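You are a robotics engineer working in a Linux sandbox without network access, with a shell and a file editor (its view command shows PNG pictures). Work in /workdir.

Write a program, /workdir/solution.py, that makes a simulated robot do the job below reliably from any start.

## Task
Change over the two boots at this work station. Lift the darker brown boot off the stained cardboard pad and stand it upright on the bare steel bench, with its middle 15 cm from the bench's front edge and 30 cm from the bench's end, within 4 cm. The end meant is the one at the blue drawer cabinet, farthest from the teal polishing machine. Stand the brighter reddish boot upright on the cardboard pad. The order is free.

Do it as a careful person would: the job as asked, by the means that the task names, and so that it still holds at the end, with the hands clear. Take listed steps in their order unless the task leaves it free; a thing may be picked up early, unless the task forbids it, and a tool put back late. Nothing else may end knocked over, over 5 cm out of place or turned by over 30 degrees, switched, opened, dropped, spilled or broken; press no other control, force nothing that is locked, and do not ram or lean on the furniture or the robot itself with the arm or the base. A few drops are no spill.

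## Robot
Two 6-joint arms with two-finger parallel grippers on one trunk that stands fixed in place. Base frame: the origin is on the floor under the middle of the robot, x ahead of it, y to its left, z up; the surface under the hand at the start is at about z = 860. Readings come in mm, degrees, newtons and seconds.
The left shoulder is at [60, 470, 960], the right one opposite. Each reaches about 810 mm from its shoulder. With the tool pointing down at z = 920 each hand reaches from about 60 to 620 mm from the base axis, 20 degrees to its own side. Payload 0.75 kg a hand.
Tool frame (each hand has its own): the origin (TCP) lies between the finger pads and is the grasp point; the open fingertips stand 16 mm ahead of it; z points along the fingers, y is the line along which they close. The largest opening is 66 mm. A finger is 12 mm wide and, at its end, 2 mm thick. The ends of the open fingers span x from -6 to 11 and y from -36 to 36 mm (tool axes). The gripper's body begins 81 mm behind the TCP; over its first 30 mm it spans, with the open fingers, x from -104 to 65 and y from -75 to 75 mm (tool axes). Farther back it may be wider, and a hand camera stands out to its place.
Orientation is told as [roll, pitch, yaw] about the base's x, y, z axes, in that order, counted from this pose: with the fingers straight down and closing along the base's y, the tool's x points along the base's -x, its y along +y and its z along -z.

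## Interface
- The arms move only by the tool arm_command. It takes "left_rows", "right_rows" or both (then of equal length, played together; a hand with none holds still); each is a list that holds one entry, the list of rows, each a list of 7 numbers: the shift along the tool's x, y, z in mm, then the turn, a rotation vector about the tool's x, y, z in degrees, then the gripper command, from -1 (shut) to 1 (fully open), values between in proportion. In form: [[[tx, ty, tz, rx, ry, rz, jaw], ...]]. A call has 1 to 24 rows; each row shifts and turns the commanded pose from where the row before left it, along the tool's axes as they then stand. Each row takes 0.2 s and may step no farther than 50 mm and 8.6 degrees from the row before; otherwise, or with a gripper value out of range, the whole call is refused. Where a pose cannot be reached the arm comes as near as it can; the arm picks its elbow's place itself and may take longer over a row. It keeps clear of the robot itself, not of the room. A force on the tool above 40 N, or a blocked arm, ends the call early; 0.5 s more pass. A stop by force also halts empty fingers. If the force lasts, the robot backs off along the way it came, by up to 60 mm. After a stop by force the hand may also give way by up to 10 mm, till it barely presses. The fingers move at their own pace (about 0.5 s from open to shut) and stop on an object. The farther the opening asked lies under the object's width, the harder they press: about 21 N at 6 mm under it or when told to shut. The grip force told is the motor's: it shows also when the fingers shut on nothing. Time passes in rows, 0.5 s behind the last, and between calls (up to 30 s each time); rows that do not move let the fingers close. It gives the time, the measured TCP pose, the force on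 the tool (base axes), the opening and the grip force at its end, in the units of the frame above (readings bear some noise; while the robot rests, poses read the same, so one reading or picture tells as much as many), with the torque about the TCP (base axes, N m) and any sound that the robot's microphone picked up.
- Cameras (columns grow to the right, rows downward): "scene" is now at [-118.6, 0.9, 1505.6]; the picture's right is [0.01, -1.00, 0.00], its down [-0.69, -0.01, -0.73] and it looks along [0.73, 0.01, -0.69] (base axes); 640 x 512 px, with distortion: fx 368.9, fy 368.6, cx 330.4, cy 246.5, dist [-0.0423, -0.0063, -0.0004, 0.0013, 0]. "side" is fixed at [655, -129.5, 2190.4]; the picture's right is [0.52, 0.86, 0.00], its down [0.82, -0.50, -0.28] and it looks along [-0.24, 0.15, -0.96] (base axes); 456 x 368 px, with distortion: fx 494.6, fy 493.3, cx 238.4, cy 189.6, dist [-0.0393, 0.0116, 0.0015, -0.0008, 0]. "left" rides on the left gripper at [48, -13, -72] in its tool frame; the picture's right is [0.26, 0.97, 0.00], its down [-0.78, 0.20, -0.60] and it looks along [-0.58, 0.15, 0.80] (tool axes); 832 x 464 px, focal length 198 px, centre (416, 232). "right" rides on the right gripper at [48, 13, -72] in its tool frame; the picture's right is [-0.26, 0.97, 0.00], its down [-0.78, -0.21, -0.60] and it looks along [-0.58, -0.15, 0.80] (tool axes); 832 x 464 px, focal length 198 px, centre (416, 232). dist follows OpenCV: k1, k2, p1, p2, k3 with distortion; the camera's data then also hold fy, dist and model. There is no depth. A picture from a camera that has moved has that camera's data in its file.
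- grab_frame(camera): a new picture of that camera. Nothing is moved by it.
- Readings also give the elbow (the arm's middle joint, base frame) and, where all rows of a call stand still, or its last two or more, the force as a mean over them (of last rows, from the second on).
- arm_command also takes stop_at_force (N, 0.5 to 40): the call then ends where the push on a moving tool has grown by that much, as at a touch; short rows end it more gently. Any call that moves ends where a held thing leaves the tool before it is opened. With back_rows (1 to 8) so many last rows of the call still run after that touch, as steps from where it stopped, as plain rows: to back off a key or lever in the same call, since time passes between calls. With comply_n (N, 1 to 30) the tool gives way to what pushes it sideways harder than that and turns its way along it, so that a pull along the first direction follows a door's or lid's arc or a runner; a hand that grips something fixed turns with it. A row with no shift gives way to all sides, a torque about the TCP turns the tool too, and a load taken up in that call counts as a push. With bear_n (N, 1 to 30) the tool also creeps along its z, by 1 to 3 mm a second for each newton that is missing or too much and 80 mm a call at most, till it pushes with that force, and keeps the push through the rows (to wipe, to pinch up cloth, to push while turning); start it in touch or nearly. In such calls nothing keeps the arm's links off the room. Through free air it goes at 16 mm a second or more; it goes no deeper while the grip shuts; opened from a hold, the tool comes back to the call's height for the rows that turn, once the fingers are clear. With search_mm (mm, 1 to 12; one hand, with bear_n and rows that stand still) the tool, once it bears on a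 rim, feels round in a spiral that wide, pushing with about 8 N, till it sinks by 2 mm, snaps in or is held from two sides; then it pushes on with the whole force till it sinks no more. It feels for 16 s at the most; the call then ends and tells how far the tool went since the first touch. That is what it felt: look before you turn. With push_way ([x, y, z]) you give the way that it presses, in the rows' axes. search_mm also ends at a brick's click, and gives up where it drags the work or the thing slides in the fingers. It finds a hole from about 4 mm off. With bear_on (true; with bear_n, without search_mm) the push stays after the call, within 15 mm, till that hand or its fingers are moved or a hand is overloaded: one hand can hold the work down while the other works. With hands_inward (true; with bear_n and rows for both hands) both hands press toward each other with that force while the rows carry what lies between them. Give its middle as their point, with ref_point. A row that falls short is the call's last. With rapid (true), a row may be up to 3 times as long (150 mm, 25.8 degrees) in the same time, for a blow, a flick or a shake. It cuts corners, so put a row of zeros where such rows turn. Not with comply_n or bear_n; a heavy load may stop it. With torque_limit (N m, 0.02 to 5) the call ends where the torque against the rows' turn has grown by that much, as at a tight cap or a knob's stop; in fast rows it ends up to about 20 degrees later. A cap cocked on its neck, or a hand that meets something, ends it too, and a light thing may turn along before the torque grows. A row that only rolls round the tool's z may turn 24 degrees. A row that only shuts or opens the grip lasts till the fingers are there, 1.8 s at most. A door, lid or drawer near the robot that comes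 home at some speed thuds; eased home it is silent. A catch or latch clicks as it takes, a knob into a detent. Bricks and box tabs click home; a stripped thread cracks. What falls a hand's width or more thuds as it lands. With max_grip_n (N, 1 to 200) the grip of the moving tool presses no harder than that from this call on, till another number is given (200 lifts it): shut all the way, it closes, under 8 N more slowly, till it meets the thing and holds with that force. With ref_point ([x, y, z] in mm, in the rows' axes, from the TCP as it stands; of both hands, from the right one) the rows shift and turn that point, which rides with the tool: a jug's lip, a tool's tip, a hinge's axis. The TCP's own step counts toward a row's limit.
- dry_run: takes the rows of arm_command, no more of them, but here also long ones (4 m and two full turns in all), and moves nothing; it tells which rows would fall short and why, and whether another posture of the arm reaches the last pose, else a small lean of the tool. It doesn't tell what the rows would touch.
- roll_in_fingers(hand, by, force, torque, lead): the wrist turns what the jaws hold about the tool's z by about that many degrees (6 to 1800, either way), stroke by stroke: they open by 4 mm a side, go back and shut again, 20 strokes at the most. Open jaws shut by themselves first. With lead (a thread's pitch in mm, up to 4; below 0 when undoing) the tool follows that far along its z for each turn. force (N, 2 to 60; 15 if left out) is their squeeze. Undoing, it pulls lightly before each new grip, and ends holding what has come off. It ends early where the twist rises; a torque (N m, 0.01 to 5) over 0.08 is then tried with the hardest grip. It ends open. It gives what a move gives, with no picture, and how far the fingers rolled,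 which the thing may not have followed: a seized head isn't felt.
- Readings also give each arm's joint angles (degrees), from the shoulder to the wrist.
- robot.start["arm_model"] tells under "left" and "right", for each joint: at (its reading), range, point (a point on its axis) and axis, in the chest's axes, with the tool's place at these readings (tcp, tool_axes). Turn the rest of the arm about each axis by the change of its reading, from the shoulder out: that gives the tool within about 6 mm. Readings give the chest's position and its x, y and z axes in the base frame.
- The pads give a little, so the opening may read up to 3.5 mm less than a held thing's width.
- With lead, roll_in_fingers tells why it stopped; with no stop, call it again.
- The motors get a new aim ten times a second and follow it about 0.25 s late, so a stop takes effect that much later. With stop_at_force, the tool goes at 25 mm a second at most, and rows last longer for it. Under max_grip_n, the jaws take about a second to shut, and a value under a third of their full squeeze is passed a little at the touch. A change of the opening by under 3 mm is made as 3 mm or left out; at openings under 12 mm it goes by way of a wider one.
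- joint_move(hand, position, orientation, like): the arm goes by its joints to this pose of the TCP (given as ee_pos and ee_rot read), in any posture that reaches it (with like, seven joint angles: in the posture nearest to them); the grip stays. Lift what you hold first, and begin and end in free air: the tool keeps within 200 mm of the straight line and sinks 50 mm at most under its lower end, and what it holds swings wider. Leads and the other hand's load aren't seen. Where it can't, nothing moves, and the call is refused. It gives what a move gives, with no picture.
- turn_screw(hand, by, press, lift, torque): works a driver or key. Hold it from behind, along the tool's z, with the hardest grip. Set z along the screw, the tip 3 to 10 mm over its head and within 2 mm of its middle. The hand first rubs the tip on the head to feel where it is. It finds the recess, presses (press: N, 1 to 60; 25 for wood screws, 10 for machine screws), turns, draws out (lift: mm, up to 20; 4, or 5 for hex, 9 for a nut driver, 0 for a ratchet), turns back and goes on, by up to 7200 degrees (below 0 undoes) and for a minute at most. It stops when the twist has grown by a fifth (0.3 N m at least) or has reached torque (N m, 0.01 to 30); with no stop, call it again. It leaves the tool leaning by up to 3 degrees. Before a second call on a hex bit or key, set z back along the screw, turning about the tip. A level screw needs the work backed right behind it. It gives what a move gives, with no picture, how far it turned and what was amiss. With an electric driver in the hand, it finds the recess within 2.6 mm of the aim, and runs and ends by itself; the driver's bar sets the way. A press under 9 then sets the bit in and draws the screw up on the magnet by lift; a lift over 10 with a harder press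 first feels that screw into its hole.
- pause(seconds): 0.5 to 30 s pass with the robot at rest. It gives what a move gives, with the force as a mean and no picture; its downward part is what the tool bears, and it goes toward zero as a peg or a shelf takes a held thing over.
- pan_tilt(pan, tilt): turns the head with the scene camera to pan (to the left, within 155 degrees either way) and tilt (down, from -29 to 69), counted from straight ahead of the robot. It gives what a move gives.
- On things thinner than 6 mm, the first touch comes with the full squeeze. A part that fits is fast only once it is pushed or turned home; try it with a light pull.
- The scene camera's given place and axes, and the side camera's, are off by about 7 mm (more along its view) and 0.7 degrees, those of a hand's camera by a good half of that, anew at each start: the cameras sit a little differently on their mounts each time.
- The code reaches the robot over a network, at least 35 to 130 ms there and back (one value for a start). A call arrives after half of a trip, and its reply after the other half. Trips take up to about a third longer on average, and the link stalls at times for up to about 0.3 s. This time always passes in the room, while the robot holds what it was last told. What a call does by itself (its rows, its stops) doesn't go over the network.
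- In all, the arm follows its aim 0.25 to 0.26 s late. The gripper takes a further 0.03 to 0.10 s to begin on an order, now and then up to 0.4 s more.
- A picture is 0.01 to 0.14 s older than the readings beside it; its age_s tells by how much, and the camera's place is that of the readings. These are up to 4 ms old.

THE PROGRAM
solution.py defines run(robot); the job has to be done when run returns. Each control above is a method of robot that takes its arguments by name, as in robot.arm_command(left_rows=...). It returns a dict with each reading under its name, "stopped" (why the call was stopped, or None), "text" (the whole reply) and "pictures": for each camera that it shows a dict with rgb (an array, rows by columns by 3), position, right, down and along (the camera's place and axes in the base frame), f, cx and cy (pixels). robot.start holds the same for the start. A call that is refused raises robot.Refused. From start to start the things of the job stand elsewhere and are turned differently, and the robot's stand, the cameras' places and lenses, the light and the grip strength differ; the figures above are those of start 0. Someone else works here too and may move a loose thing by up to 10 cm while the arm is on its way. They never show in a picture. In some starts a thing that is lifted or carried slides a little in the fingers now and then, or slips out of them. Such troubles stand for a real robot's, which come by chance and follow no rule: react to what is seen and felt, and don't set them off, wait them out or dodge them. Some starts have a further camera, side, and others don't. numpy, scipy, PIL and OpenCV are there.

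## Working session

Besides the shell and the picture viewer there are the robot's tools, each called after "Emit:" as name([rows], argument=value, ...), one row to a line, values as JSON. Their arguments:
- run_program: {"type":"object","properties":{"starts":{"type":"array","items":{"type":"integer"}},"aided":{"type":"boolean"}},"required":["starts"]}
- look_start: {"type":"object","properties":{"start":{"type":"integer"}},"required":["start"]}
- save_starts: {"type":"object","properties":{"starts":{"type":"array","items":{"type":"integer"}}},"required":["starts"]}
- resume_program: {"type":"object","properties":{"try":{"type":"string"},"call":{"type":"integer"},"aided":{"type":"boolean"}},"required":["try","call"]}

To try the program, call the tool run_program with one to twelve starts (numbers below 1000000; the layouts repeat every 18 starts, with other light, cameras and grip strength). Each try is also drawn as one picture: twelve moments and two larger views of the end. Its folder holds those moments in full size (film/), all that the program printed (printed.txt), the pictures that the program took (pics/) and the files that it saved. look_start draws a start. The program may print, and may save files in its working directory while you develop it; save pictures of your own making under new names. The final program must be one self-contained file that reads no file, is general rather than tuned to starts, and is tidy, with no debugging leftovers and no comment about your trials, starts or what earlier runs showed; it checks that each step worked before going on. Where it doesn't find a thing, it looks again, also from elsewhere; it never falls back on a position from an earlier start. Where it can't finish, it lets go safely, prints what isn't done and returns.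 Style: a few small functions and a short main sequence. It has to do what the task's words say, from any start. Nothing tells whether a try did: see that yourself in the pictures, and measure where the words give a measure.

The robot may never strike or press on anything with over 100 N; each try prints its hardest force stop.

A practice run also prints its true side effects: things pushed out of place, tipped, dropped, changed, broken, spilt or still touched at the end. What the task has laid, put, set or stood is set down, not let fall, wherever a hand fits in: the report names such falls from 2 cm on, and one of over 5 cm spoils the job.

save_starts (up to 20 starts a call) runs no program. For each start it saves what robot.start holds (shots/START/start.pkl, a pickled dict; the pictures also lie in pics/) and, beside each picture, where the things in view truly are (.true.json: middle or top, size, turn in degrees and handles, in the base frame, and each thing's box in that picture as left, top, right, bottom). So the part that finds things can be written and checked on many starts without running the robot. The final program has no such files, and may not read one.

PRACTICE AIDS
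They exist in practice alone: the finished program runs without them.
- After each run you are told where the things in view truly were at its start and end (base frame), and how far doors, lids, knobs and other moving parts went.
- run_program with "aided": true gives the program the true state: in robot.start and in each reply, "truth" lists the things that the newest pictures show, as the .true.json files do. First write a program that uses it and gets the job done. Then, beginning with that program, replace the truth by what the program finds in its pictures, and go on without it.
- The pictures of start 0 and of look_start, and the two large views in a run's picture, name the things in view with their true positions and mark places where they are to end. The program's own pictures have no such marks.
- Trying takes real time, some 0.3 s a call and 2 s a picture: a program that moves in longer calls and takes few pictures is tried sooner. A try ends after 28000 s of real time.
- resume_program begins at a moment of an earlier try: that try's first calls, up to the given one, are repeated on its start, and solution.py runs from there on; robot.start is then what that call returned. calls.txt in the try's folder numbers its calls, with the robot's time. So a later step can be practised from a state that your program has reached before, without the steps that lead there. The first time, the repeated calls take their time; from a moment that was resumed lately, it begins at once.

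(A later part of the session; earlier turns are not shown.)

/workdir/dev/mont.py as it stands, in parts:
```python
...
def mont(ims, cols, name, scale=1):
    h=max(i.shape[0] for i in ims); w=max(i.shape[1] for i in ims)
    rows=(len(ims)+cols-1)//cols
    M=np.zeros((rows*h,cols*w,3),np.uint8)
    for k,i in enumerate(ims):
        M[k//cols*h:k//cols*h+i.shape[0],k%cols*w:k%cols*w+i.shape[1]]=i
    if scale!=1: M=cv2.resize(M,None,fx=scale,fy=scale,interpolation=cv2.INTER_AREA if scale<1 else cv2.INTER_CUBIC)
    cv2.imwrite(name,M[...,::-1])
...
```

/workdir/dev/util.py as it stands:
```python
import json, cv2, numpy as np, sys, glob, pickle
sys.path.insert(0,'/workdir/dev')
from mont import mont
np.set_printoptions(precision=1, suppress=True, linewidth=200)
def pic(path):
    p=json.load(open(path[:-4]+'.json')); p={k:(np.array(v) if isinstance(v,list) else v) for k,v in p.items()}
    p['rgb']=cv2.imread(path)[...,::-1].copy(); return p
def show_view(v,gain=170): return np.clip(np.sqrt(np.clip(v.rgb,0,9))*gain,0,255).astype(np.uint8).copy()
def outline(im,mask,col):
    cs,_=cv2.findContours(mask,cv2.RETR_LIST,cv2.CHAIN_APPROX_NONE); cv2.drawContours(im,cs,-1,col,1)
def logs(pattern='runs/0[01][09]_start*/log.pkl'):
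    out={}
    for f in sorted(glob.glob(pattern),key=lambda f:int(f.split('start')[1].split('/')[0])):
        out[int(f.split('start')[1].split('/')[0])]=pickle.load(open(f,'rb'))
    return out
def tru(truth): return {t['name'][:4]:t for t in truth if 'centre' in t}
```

View /workdir/start0/pics/000_scene.png

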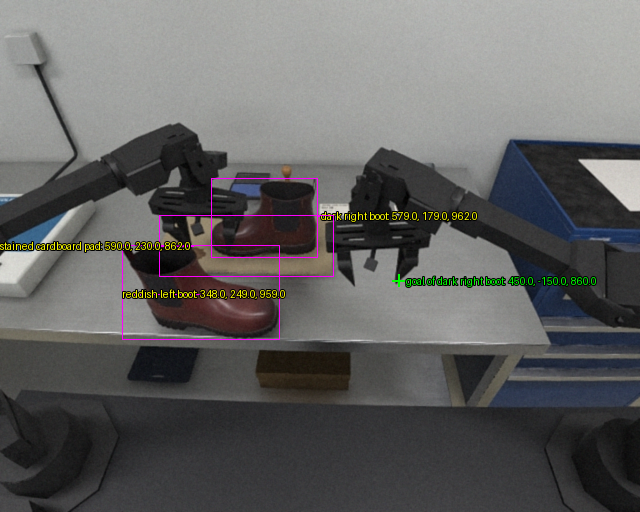

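```bash
cd /workdir && cat dev/e4.py; cat runs/006_start4/printed.txt | head -120; ls runs/005_start3 runs/005_start3/pics runs/006_start4/pics; cat dev/t12.py dev/t9.py dev/mont.py
```

```text
np.set_printoptions(precision=1, suppress=True, linewidth=200)
def show(a,tag):
    r,h=a.reading,a.hand
    print('  ',tag,'pos',a.pose[:3,3],'lag',a.pose[:3,3]-a.aim[:3,3],turn_of(a.pose@np.linalg.inv(a.aim)),'w',r[h+'_grip_width'],r[h+'_grasp_force'],r['stopped'])
def tr(a,name): return [t for t in a.robot.pause(seconds=.5)['truth'] if name in t['name']][0]
def shifted(p,d): return frame(d)@p
def settle(a,target):
    for k in range(3):
        e=target[:3,3]-a.pose[:3,3]
        if np.linalg.norm(e)<2: break
        a.move(shifted(a.aim,e))
def cycle(robot,a,name,side,tilt,pitch,z,lat):
    print('CYCLE tilt',tilt,'pitch',pitch,'z',z,'lat',lat)
    t=tr(a,name); boot=upright(*t['centre'][:2],t['foot_top_z'][0],t['yaw'])
    H=frame([GRIP[0],lat*side,z],(0,-pitch,0))@frame(turn=(0,0,90*side))@frame(turn=(0,180-tilt,0))
    a.move(shifted(boot@H@frame((0,0,-100)),(0,0,10)))
    t=tr(a,name); boot=upright(*t['centre'][:2],t['foot_top_z'][0],t['yaw'])
    for back,sp in ((100,(12,12,10,4,4,5)),(55,(5,5,5,1,1,1)),(0,(4,4,4,.5,.5,.5))):
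        v,tool=a.look()
        boot,share=fit_outline(v,BOOT,boot,GRIP,sp,(25,18,12,8,5,3,3),v.cover(finger_parts(),tool,3))
        rel=np.linalg.inv(boot)@tool
        print('   fit',back,share.round(2),'grip',transform(boot,GRIP),turn_of(boot@frame(turn=(0,0,-t['yaw']))),'tool in boot',rel[:3,3],turn_of(rel@np.linalg.inv(H)))
        if back==0: break
        target=boot@H@frame((0,0,-55 if back==100 else 0))
        a.move(target,step=15)
        if back==55: settle(a,target)
    a.grip(-1); t1=tr(a,name); z0=a.pose[2,3]; p0=a.pose
    a.move(shifted(a.aim,(0,0,50)),step=10); show(a,'lift')
    r=robot.grab_frame(camera='scene'); t2=tr(a,name)
    h=t2['foot_top_z'][1]-t2['foot_top_z'][0]
    d=(np.array(t2['centre'])-t['centre']-(a.pose[:3,3]-p0[:3,3]))@upright(0,0,0,t2['yaw'])[:3,:3]
    v=View(r['pictures']['scene']); g=upright(*t2['centre'][:2],t2['centre'][2]-98.5,t2['yaw'])
    b,sh=fit_outline(v,BOOT,g,GRIP,(12,12,10,5,8,5),(8,5,4,3,2,2))
    print('   RESULT dyaw shut',t1['yaw']-t['yaw'],'lift',t2['yaw']-t['yaw'],'tilt',t2['tilt'],'bboxh',h,'centre shift',d,'scenefit',turn_of(np.linalg.inv(g)@b),sh.round(2))
    a.move(shifted(a.aim,(0,0,-50)),step=8); a.grip(1); a.move(a.aim@frame((0,0,-80)),step=15)
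def run(robot):
    L,R=Arm(robot,'left'),Arm(robot,'right')
    PL=frame((330,520,1150))@frame(turn=(0,140,0)); PR=frame((330,-450,1150))@frame(turn=(0,140,0))
    L.move(shifted(L.aim,(0,0,60)),PL); R.move(PR)
    print('calib',L.calibrate(),L.mount_error[:3,3])
    for c in [(35,0,157,0),(35,7,157,0),(35,-7,157,0),(35,0,147,0),(35,0,165,0),(15,0,157,0),(15,7,157,0),(0,0,157,0),(35,0,157,5),(35,0,157,-5),(45,0,157,0),(25,7,150,0)]:
        cycle(robot,L,'redd',-1,*c)
calib 0.9841269841269841 [-0.5 -4.2 -7.3]
CYCLE tilt 35 pitch 0 z 157 lat 0
   fit 100 0.75 grip [ 461.4  284.8 1010.2] [-1.4  2.9 -1.3] tool in boot [-54.8 128.3 247.8] [-3.1 -0.5 -2.9]
   fit 55 0.61 grip [ 462.2  284.1 1014.3] [-1.   2.5 -1.3] tool in boot [ -6.8  32.5 202.5] [ 0.2  0.8 -0.2]
   fit 0 0.43 grip [ 463.7  284.8 1016.8] [-1.4  2.7 -1.2] tool in boot [ -8.3   0.8 154.3] [ 0.   0.4 -0.3]
   lift pos [ 462.4  284.6 1044.2] lag [ -1.   -0.6 -15.1] [ 0.7  1.9 -0.2] w 7.8 28.1 None
   RESULT dyaw shut -8.0 lift 3.0 tilt 9 bboxh 239.0 centre shift [-6.8 -1.7 -2.3] scenefit [-15.9   6.9  -0.9] 0.61
CYCLE tilt 35 pitch 7 z 157 lat 0
   fit 100 0.65 grip [ 460.3  263.1 1013.3] [-0.7  2.3 -1.3] tool in boot [-12.3  65.1 243. ] [-3.4  2.4  1.4]
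   fit 55 0.61 grip [ 461.9  264.  1013.6] [-0.8  2.6 -1.2] tool in boot [-11.8  36.1 206.5] [-2.2  3.1 -0.2]
   fit 0 0.3 grip [ 462.4  264.2 1017. ] [-1.   2.4 -0.7] tool in boot [ -7.8  -0.4 152.1] [-1.5  2.9 -1. ]
   lift pos [ 460.9  266.3 1037.2] lag [ -2.    1.1 -19.6] [-1.6  0.6 -0.1] w 8.0 27.8 None
   RESULT dyaw shut -7.0 lift 4.0 tilt 7 bboxh 226.0 centre shift [-4.4 -1.7 -1.6] scenefit [-9.4  2.8 -1.1] 0.6
CYCLE tilt 35 pitch -7 z 157 lat 0
   fit 100 0.54 grip [ 459.4  251.4 1014.8] [-0.2 -3.   3.1] tool in boot [ 11.5  50.3 246.2] [ 2.   2.4 -3. ]
   fit 55 0.61 grip [ 461.3  252.9 1015.4] [-0.5 -1.8  2.4] tool in boot [ -0.8  35.8 205.5] [-3.2  2.8  0.9]
   fit 0 0.28 grip [ 460.4  255.1 1016.2] [-1.  -1.4  2.9] tool in boot [ -9.9  -2.  155.9] [-2.1  2.1 -0.3]
   lift pos [ 463.9  253.4 1042.5] lag [ -1.5   2.  -22.1] [-1.5  0.7 -0.1] w 8.4 27.8 None
   RESULT dyaw shut -11.0 lift 2.0 tilt 13 bboxh 258.0 centre shift [-12.1  -3.4  -2. ] scenefit [-6.9 11.5 -1.1] 0.55
CYCLE tilt 35 pitch 0 z 147 lat 0
   fit 100 0.54 grip [ 456.2  225.5 1016.5] [-1.9 -7.5  4.9] tool in boot [  7.4  43.9 241.2] [ 3.7  4.9 -4.3]
   fit 55 0.55 grip [ 458.4  226.7 1016.3] [-1.8 -7.4  4.3] tool in boot [ -5.4  34.5 198.7] [-4.5  5.8  1.5]
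   fit 0 0.32 grip [ 458.7  228.6 1019.2] [-2.2 -6.9  4.5] tool in boot [-11.3  -3.5 150.3] [-7.7  8.1  1.7]
   lift pos [ 453.2  234.6 1019.3] lag [ -1.8   0.5 -12.9] [-4.4 -1.9 -0.6] w 14.9 27.7 None
   RESULT dyaw shut -3.0 lift -15.0 tilt 3 bboxh 204.0 centre shift [-3.7 -2.6 -3.2] scenefit [-5.7 -0.6  0. ] 0.69
CYCLE tilt 35 pitch 0 z 165 lat 0
   fit 100 0.49 grip [ 438.6  215.2 1018.7] [-4.6 -5.4  3.4] tool in boot [  1.4  51.  249.1] [2.1 2.7 0.6]
   fit 55 0.56 grip [ 440.6  215.8 1018.5] [-4.2 -5.   3.1] tool in boot [ -4.5  38.6 214.4] [-7.2  2.7  0.6]
   fit 0 0.26 grip [ 440.2  216.8 1024.3] [-4.1 -5.   3.1] tool in boot [ -8.6  -1.4 159.1] [-6.3  2.8  0.2]
   lift pos [ 440.   217.4 1054.5] lag [ -2.6   5.4 -19.5] [-4.2 -0.7 -0.5] w 8.4 27.7 None
   RESULT dyaw shut -6.0 lift 5.0 tilt 11 bboxh 246.0 centre shift [-10.4  -2.8  -1.3] scenefit [-13.7   1.4   0.5] 0.61
CYCLE tilt 15 pitch 0 z 157 lat 0
   fit 100 0.67 grip [ 437.4  182.  1019.4] [-0.3 -0.  -1.7] tool in boot [ -1.   43.4 262.5] [-6.6  1.   1.9]
   fit 55 0.59 grip [ 438.5  183.  1019.5] [-0.2  0.3 -1.4] tool in boot [ -5.3  21.1 219.8] [-7.6  0.8 -0. ]
   fit 0 0.53 grip [ 438.7  183.5 1020.3] [-0.2  0.1 -1.1] tool in boot [ -8.8  -1.3 153. ] [-6.7  1.1 -0.3]
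   lift pos [ 434.6  187.4 1045.4] lag [ -1.1   3.2 -14.8] [-4.3 -1.3 -0.5] w 5.0 28.5 None
   RESULT dyaw shut -6.0 lift 2.0 tilt 12 bboxh 250.0 centre shift [-9.4  0.   0.6] scenefit [-5.9  8.9  0.5] 0.71
CYCLE tilt 15 pitch 7 z 157 lat 0
   fit 100 0.64 grip [ 418.7  164.9 1017.6] [ 0.1  1.  -1.6] tool in boot [-12.8  39.8 253.1] [-5.9  0.7  1.6]
   fit 55 0.68 grip [ 420.6  164.5 1016.6] [ 0.8  1.3 -2.9] tool in boot [-14.4  22.  221. ] [-7.8  1.1  1.1]
   fit 0 0.49 grip [ 421.2  165.5 1018.4] [ 1.2  1.6 -2.2] tool in boot [ -7.6  -1.9 154.7] [-7.6  1.  -0.7]
   lift pos [ 418.   167.7 1042.5] lag [ -1.3   2.6 -10.5] [-4.3 -1.8  0.1] w 5.9 28.3 None
   RESULT dyaw shut 1.0 lift 4.0 tilt 3 bboxh 212.0 centre shift [-2.8  1.3  0.8] scenefit [ 0.4  4.7 -0.7] 0.8
CYCLE tilt 0 pitch 0 z 157 lat 0
   fit 100 0.63 grip [ 409.6  160.2 1014.7] [-2.  -1.3  0. ] tool in boot [ -1.6   9.5 277.2] [-4.6  1.  -0.4]
   fit 55 0.62 grip [ 411.1  161.2 1016.2] [-2.2 -0.6  0. ] tool in boot [ -6.6   2.5 205.9] [-5.3  0.9 -0.1]
   fit 0 0.55 grip [ 411.8  162.8 1017. ] [-2.2 -0.3 -0.3] tool in boot [ -9.   -2.1 155.9] [-7.   1.2  0.2]
   lift pos [ 408.3  165.9 1050.7] lag [-1.3  4.7 -5.6] [-4.4 -2.5 -0.1] w 3.8 27.9 None
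   RESULT dyaw shut 0.0 lift 1.0 tilt 8 bboxh 235.0 centre shift [-9.1  0.2 -0.1] scenefit [-2.2  5.8 -1.1] 0.73
CYCLE tilt 35 pitch 0 z 157 lat 5
   fit 100 0.85 grip [ 397.1  146.3 1019.2] [-0.7  0.5 -0.1] tool in boot [ -1.8  63.4 241.6] [-5.5  0.8  0.2]
   fit 55 0.67 grip [ 399.2  146.1 1019. ] [-0.5  0.5 -0.2] tool in boot [ -5.9  33.7 211.3] [-7.   1.5  0.1]
   fit 0 0.49 grip [ 400.4  148.2 1018.7] [-0.7  0.5 -0.2] tool in boot [ -9.7  -7.2 157.6] [-6.1  1.4 -0.1]
   lift pos [ 402.9  142.9 1047.4] lag [ -1.8   4.5 -13.6] [-3.6 -1.7 -0.5] w 5.2 27.7 None
   RESULT dyaw shut 0.0 lift 20.0 tilt 5 bboxh 220.0 centre shift [-10.8  -1.2 -21.5] scenefit [-0.8  3.5 -3.2] 0.78
CYCLE tilt 35 pitch 0 z 157 lat -5
   fit 100 0.64 grip [ 388.6  137.  1015.6] [-1.4 -1.5  1.5] tool in boot [  4.6  70.3 240. ] [-5.3  3.8 -1.7]
   fit 55 0.66 grip [ 389.7  138.7 1015.6] [-1.7 -1.8  1.7] tool in boot [ -5.2  42.1 208.5] [-8.7  5.  -0.4]
   fit 0 0.48 grip [ 391.   139.3 1015.3] [-1.3 -1.9  1.7] tool in boot [ -9.1   1.5 158.2] [-9.2  5.8  0.7]
   lift pos [ 379.1  146.1 1036.2] lag [ -2.8   4.7 -17.5] [-5.9 -3.3 -0.2] w 12.8 27.9 None
   RESULT dyaw shut -20.0 lift -15.0 tilt 9 bboxh 239.0 centre shift [-10.7  -3.5  -1. ] scenefit [-12.7  -5.8   4.4] 0.61
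CYCLE tilt 45 pitch 0 z 157 lat 0
   fit 100 0.83 grip [ 387.5  117.9 1021.8] [ 0.8  1.2 -1.1] tool in boot [ -8.2  87.  222.1] [-10.6  -0.2   0.7]
   fit 55 0.59 grip [ 387.9  118.4 1022.1] [ 1.   1.5 -1. ] tool in boot [ -6.9  48.5 197. ] [-9.9 -0.1 -0.3]
   fit 0 0.48 grip [ 389.5  118.2 1020.2] [ 1.2  1.5 -1. ] tool in boot [ -9.1  -2.3 160.9] [-10.3   0.2  -0.4]
   lift pos [ 384.5  122.7 1045.3] lag [ -2.9   5.8 -14.2] [-6.3 -3.  -0.6] w 9.7 27.5 None
   RESULT dyaw shut -7.0 lift 3.0 tilt 10 bboxh 240.0 centre shift [-7.6 -7.6 -5.2] scenefit [-5.   9.8 -0.9] 0.7
CYCLE tilt 25 pitch 7 z 150 lat 0
   fit 100 0.67 grip [ 358.6   99.2 1011.9] [  0.9 -10.7  -0.3] tool in boot [  1.7  61.2 226.3] [-8.8  6.3  1.2]
   fit 55 0.67 grip [ 358.7  102.1 1011.6] [  0.2 -10.8  -0.4] tool in boot [-12.3  25.3 207.1] [-7.7 -4.6  1.4]
   fit 0 0.31 grip [ 355.   103.7 1009.9] [  0.5 -11.5   0. ] tool in boot [ -4.2  -5.8 154.4] [-10.9  -4.    2. ]
   lift pos [ 354.8  111.2 1017.7] lag [ -1.1   2.5 -14.9] [-5.8 -3.  -0.4] w 9.4 28.5 None
   RESULT dyaw shut -6.0 lift 0.0 tilt 10 bboxh 243.0 centre shift [ 1.1 -0.2  0.3] scenefit [-3.8 -2.5 -2.3] 0.41
runs/005_start3:
calls.txt
film
film.png
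pics
printed.txt
solution.py

runs/005_start3/pics:
000_left.json
000_left.png
000_right.json
000_right.png
000_scene.json
000_scene.png
000_side.json
000_side.png
004_left.json
004_left.png
005_right.json
005_right.png
006_scene.json
006_scene.png
008_scene.json
008_scene.png
009_left.json
009_left.png
011_left.json
011_left.png
013_left.json
013_left.png
015_scene.json
015_scene.png
016_left.json
016_left.png
018_scene.json
018_scene.png
019_left.json
019_left.png
021_scene.json
021_scene.png
023_scene.json
023_scene.png
025_scene.json
025_scene.png
027_scene.json
027_scene.png
029_scene.json
029_scene.png
031_scene.json
031_scene.png
033_scene.json
033_scene.png
035_scene.json
035_scene.png
037_scene.json
037_scene.png
038_right.json
038_right.png
040_right.json
040_right.png
042_right.json
042_right.png
044_scene.json
044_scene.png
045_right.json
045_right.png
047_scene.json
047_scene.png
048_right.json
048_right.png
050_scene.json
050_scene.png
052_scene.json
052_scene.png
054_scene.json
054_scene.png
056_scene.json
056_scene.png
058_scene.json
058_scene.png
060_scene.json
060_scene.png

runs/006_start4/pics:
000_left.json
000_left.png
000_right.json
000_right.png
000_scene.json
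000_scene.png
000_side.json
000_side.png
004_left.json
004_left.png
008_left.json
008_left.png
011_left.json
011_left.png
014_left.json
014_left.png
019_scene.json
019_scene.png
028_left.json
028_left.png
031_left.json
031_left.png
035_left.json
035_left.png
040_scene.json
040_scene.png
050_left.json
050_left.png
052_left.json
052_left.png
055_left.json
055_left.png
060_scene.json
060_scene.png
069_left.json
069_left.png
072_left.json
072_left.png
077_left.json
077_left.png
082_scene.json
082_scene.png
091_left.json
091_left.png
094_left.json
094_left.png
097_left.json
097_left.png
102_scene.json
102_scene.png
111_left.json
111_left.png
113_left.json
113_left.png
119_left.json
119_left.png
124_scene.json
124_scene.png
133_left.json
133_left.png
135_left.json
135_left.png
139_left.json
139_left.png
143_scene.json
143_scene.png
152_left.json
152_left.png
154_left.json
154_left.png
157_left.json
157_left.png
162_scene.json
162_scene.png
171_left.json
171_left.png
173_left.json
173_left.png
176_left.json
176_left.png
181_scene.json
181_scene.png
190_left.json
190_left.png
192_left.json
192_left.png
197_left.json
197_left.png
201_scene.json
201_scene.png
209_left.json
209_left.png
212_left.json
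212_left.png
217_left.json
217_left.png
222_scene.json
222_scene.png
230_left.json
230_left.png
233_left.json
233_left.png
238_left.json
238_left.png
242_scene.json
242_scene.png
import time
from util import *
exec(open('dev/core.py').read()+open('dev/survey.py').read())
for s,L in logs().items():
  for tag in ('survey','end'):
    _,p,t=[l for l in L if l[0]==tag][0]; v=View(p); T=tru(t); t0=time.time()
    b=find_bench(v); f=find_boots(v); c=np.array(T['stai']['centre'][:2])+(-290,-680)
    print(s,'%.1fs'%(time.time()-t0),'corner err',b[:2,3]-c,'yaw %.1f'%yaw_of(b),'rel err',[(np.linalg.inv(b)@x[2])[:2,3]-(T[n]['centre'][:2]-c) for x,n in zip(f,('dark','redd'))])
import time
from util import *
exec(open('dev/core.py').read()+open('dev/survey.py').read())
for s,L in logs().items():
    _,p,t=[l for l in L if l[0]=='survey'][0]; v=View(p); T=tru(t); t0=time.time()
    f=find_boots(v); out=''
    for (c,sh,b),n in zip(f,('dark','redd')):
        out+=f" {n} col {c:.3f} sh {sh:.2f} {b[:2,3]-T[n]['centre'][:2]} {wrap(yaw_of(b)-T[n]['yaw']):.1f}"
    pad,half=find_pad(v)
    print(s,out,'pad',pad[:2,3]-T['stai']['centre'][:2],'%.1f'%wrap(yaw_of(pad)-90,180),half*2,'%.1fs'%(time.time()-t0))
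import pickle, numpy as np, cv2, sys
def mont(ims, cols, name, scale=1):
    h=max(i.shape[0] for i in ims); w=max(i.shape[1] for i in ims)
    rows=(len(ims)+cols-1)//cols
    M=np.zeros((rows*h,cols*w,3),np.uint8)
    for k,i in enumerate(ims):
        M[k//cols*h:k//cols*h+i.shape[0],k%cols*w:k%cols*w+i.shape[1]]=i
    if scale!=1: M=cv2.resize(M,None,fx=scale,fy=scale,interpolation=cv2.INTER_AREA if scale<1 else cv2.INTER_CUBIC)
    cv2.imwrite(name,M[...,::-1])
if __name__=='__main__':
    for part in range(3):
        ims=[]
        for s in range(part*6,part*6+6):
            d=pickle.load(open(f'shots/{s}/start.pkl','rb'))
            im=d['pictures']['scene']['rgb'].copy()
            cv2.putText(im,str(s),(10,30),0,1,(255,0,0),2)
            ims.append(im)
        mont(ims,3,f'dev/m{part}.png')
```

```bash
cd /workdir && python3 -c "
import sys; sys.path.insert(0,'dev')
from util import *
ims=[pic('runs/005_start3/pics/%s.png'%n)['rgb'] for n in ('013_left','016_left','019_left','042_right','045_right','048_right')]
mont(ims,3,'dev/a.png',0.75)
"; cat runs/005_start3/printed.txt | head -70; cat shots/0/pics/000_scene.true.json | head -80
```

```text
calib 1.0 [ 1.9 -3.7 -2.7]
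calib 0.71875 [ 0.5  0.3 -1.9]
   TRUTH  [579.0, 129.0, 962.0] 90.0 tilt 0 [864.0, 1061.0]
hover t 8.7 pos [ 521.   121.5 1108.9] lag [-0.6  0.5  6. ] [-0.5 -0.3 -0.1] F [2.3, -2.9, 6.9] w 66.0 0.0 None
   TRUTH  [579.0, 129.0, 962.0] 90.0 tilt 0 [864.0, 1061.0]
 fit 100 0.88 grip [ 584.3  129.6 1019.5] [3.3 0.8 1.9] grip in tool [ -0.3   9.4 109. ]
approach t 10.1 pos [ 548.8  124.7 1069.2] lag [-1.9 -0.9  0.1] [-0.3  0.2 -0.1] F [-20.3, 18.6, -11.1] w 66.0 0.0 None
 fit 60 0.62 grip [ 576.8  126.  1017.9] [ 3.7 -7.3  8.6] grip in tool [ 5.7 -2.6 58.2]
approach t 11.5 pos [ 578.6  127.3 1025. ] lag [0.2 0.3 7.2] [-0.7  0.2  0.1] F [2.9, -2.3, 7.0] w 66.0 0.0 None
 fit 0 0.49 grip [ 583.3  124.  1020.8] [ 3.2 -4.1  6.9] grip in tool [ 0.2 -4.1  5.8]
shut t 13.0 pos [ 578.4  124.8 1025.5] lag [-0.  -2.2  7.7] [-0.3 -0.5 -0.2] F [2.7, -3.9, 7.8] w 10.7 33.1 None
   TRUTH shut [579.0, 129.0, 962.0] 74.0 tilt 0 [864.0, 1061.0]
lift t 14.7 pos [ 577.4  125.2 1050.6] lag [-1.  -1.8 -7.2] [ 0.4  1.  -0.1] F [-23.7, 23.3, -14.6] w 8.7 32.9 None
   TRUTH lift [581.0, 122.0, 987.0] 77.0 tilt 9 [868.0, 1107.0]
carry t 16.9 pos [ 548.7   38.2 1030.8] lag [  0.3   1.2 -27. ] [2.4 2.  0.4] F [-8.2, 7.9, -12.0] w 8.5 33.2 None
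   TRUTH carry [553.0, 34.0, 971.0] 48.0 tilt 6 [860.0, 1082.0]
carry t 19.8 pos [ 470.7  -41.7 1035.6] lag [  2.3   1.3 -22.2] [2.5 1.2 0.2] F [-11.8, 13.6, -13.1] w 7.8 32.8 None
   TRUTH carry [474.0, -53.0, 981.0] 11.0 tilt 10 [864.0, 1097.0]
down t 21.0 pos [ 470.1  -43.4 1028.6] lag [  1.7  -0.4 -12.5] [ 1.9  0.4 -0.4] F [16.6, -19.6, 8.4] w 7.7 32.8 None
   TRUTH down [475.0, -55.0, 974.0] 10.0 tilt 10 [860.0, 1088.0]
down t 22.2 pos [ 466.4  -45.6 1023.1] lag [-2.  -2.6 -1.4] [ 0.8 -0.5 -0.7] F [12.8, -18.6, 10.7] w 8.2 32.9 None
   TRUTH down [475.0, -56.0, 969.0] 9.0 tilt 9 [864.0, 1075.0]
down t 23.4 pos [ 466.6  -46.5 1021.5] lag [-1.8 -3.5 13.7] [-0.3 -1.2 -0.6] F [8.0, -11.9, 16.8] w 8.2 33.3 None
   TRUTH down [476.0, -57.0, 968.0] 9.0 tilt 10 [860.0, 1077.0]
open t 24.9 pos [ 469.8  -43.5 1016.1] lag [ 1.4 -0.5  8.3] [-0.8 -0.2  0.7] F [-2.3, 3.8, 3.8] w 66.0 0.1 None
   TRUTH open [476.0, -68.0, 964.0] 8.0 tilt 4 [858.0, 1071.0]
out t 26.9 pos [ 437.5    4.8 1058. ] lag [  1.9  -3.9 -15.7] [1.4 0.8 0. ] F [13.1, -17.8, 3.8] w 66.0 0.1 None
   TRUTH out [474.0, -72.0, 962.0] 4.0 tilt 1 [860.0, 1064.0]
   TRUTH  [474.0, -72.0, 962.0] 4.0 tilt 1 [860.0, 1064.0]
hover t 34.1 pos [ 470.3 -126.1 1112.6] lag [ 0.8 -3.7  9. ] [ 0.5 -0.1  0.1] F [4.9, 2.0, 9.7] w 66.0 0.1 None
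   TRUTH  [474.0, -72.0, 962.0] 4.0 tilt 1 [860.0, 1064.0]
 fit 100 0.83 grip [ 460.2  -70.6 1020.7] [ 0.2 -1.6  3.2] grip in tool [ -1.    5.4 106.5]
approach t 35.4 pos [ 463.5 -102.6 1076.2] lag [ 1.  -2.   3.6] [ 0.5  0.5 -0.2] F [9.7, 4.3, 8.9] w 66.0 0.0 None
 fit 60 0.72 grip [ 462.1  -68.4 1020.3] [-1.1 -1.8  4.3] grip in tool [-0.4 -2.4 65.5]
approach t 37.1 pos [ 461.2  -68.7 1023.2] lag [-0.7 -1.8  6.7] [ 0.9 -0.1 -0.3] F [-0.5, -0.9, 4.4] w 66.0 0.1 None
 fit 0 0.77 grip [ 464.9  -71.6 1021.1] [-0.4 -1.2  4.4] grip in tool [ 4.5 -3.9 -0.3]
shut t 38.5 pos [ 461.8  -68.3 1020.8] lag [-0.1 -1.4  4.3] [ 0.7 -0.3  0.2] F [-5.8, -5.5, -0.3] w 8.7 33.1 None
   TRUTH shut [471.0, -72.0, 962.0] 6.0 tilt 1 [862.0, 1062.0]
lift t 40.4 pos [ 460.3  -70.3 1051.3] lag [-1.6 -3.4 -5.2] [-0.3  0.6  0. ] F [-25.1, -17.9, -16.3] w 7.5 32.5 None
   TRUTH lift [462.0, -74.0, 992.0] 1.0 tilt 7 [876.0, 1107.0]
carry t 44.1 pos [ 443.1 -244.6 1042.4] lag [  1.2   2.3 -14.1] [-0.3  2.3  0.9] F [16.1, 8.4, 1.5] w 7.3 32.5 None
   TRUTH carry [438.0, -248.0, 986.0] -58.0 tilt 7 [870.0, 1101.0]
down t 45.3 pos [ 442.1 -246.5 1029.5] lag [  0.2   0.4 -11.7] [-0.3  2.   0.5] F [13.1, 8.3, 0.5] w 7.3 32.8 None
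   TRUTH down [438.0, -249.0, 973.0] -58.0 tilt 7 [857.0, 1089.0]
down t 46.6 pos [ 440.5 -247.3 1025.5] lag [-1.4 -0.4 -0.3] [0.5 1.  0.1] F [7.7, 5.8, 11.7] w 7.3 32.6 None
   TRUTH down [436.0, -250.0, 969.0] -58.0 tilt 7 [853.0, 1085.0]
down t 47.8 pos [ 437.8 -241.7 1022.8] lag [-4.1  5.2 12.3] [ 2.1  0.3 -0.5] F [2.0, 7.6, 20.8] w 8.3 33.1 None
   TRUTH down [434.0, -246.0, 966.0] -58.0 tilt 5 [856.0, 1077.0]
open t 50.0 pos [ 436.9 -240.1 1022.5] lag [-5.   6.8 12. ] [ 2.   0.3 -0.5] F [0.7, 0.2, 0.4] w 66.0 0.0 None
   TRUTH open [432.0, -241.0, 958.0] -56.0 tilt 0 [860.0, 1057.0]
out t 52.0 pos [ 406.  -270.2 1080.5] lag [-0.8  0.7 -9.3] [0.1 1.6 0.3] F [-1.3, 0.3, -9.5] w 66.0 0.1 None
   TRUTH out [431.0, -241.0, 958.0] -55.0 tilt 0 [860.0, 1057.0]
{"time_s": 0.0, "things": [{"name": "dark right boot", "centre": [579.0, 179.0, 962.0], "size": [269.0, 103.0, 197.0], "yaw": 90.0, "tilt": 0, "foot_top_z": [864.0, 1061.0], "box": [211, 178, 317, 257]}, {"name": "reddish left boot", "centre": [348.0, 249.0, 959.0], "size": [269.0, 103.0, 197.0], "yaw": -91.0, "tilt": 0, "foot_top_z": [860.0, 1057.0], "box": [122, 245, 279, 339]}, {"name": "stained cardboard pad", "centre": [590.0, 230.0, 862.0], "size": [450.0, 225.0, 4.0], "yaw": 90.0, "tilt": 0, "foot_top_z": [860.0, 864.0], "box": [159, 215, 333, 276]}]}
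```

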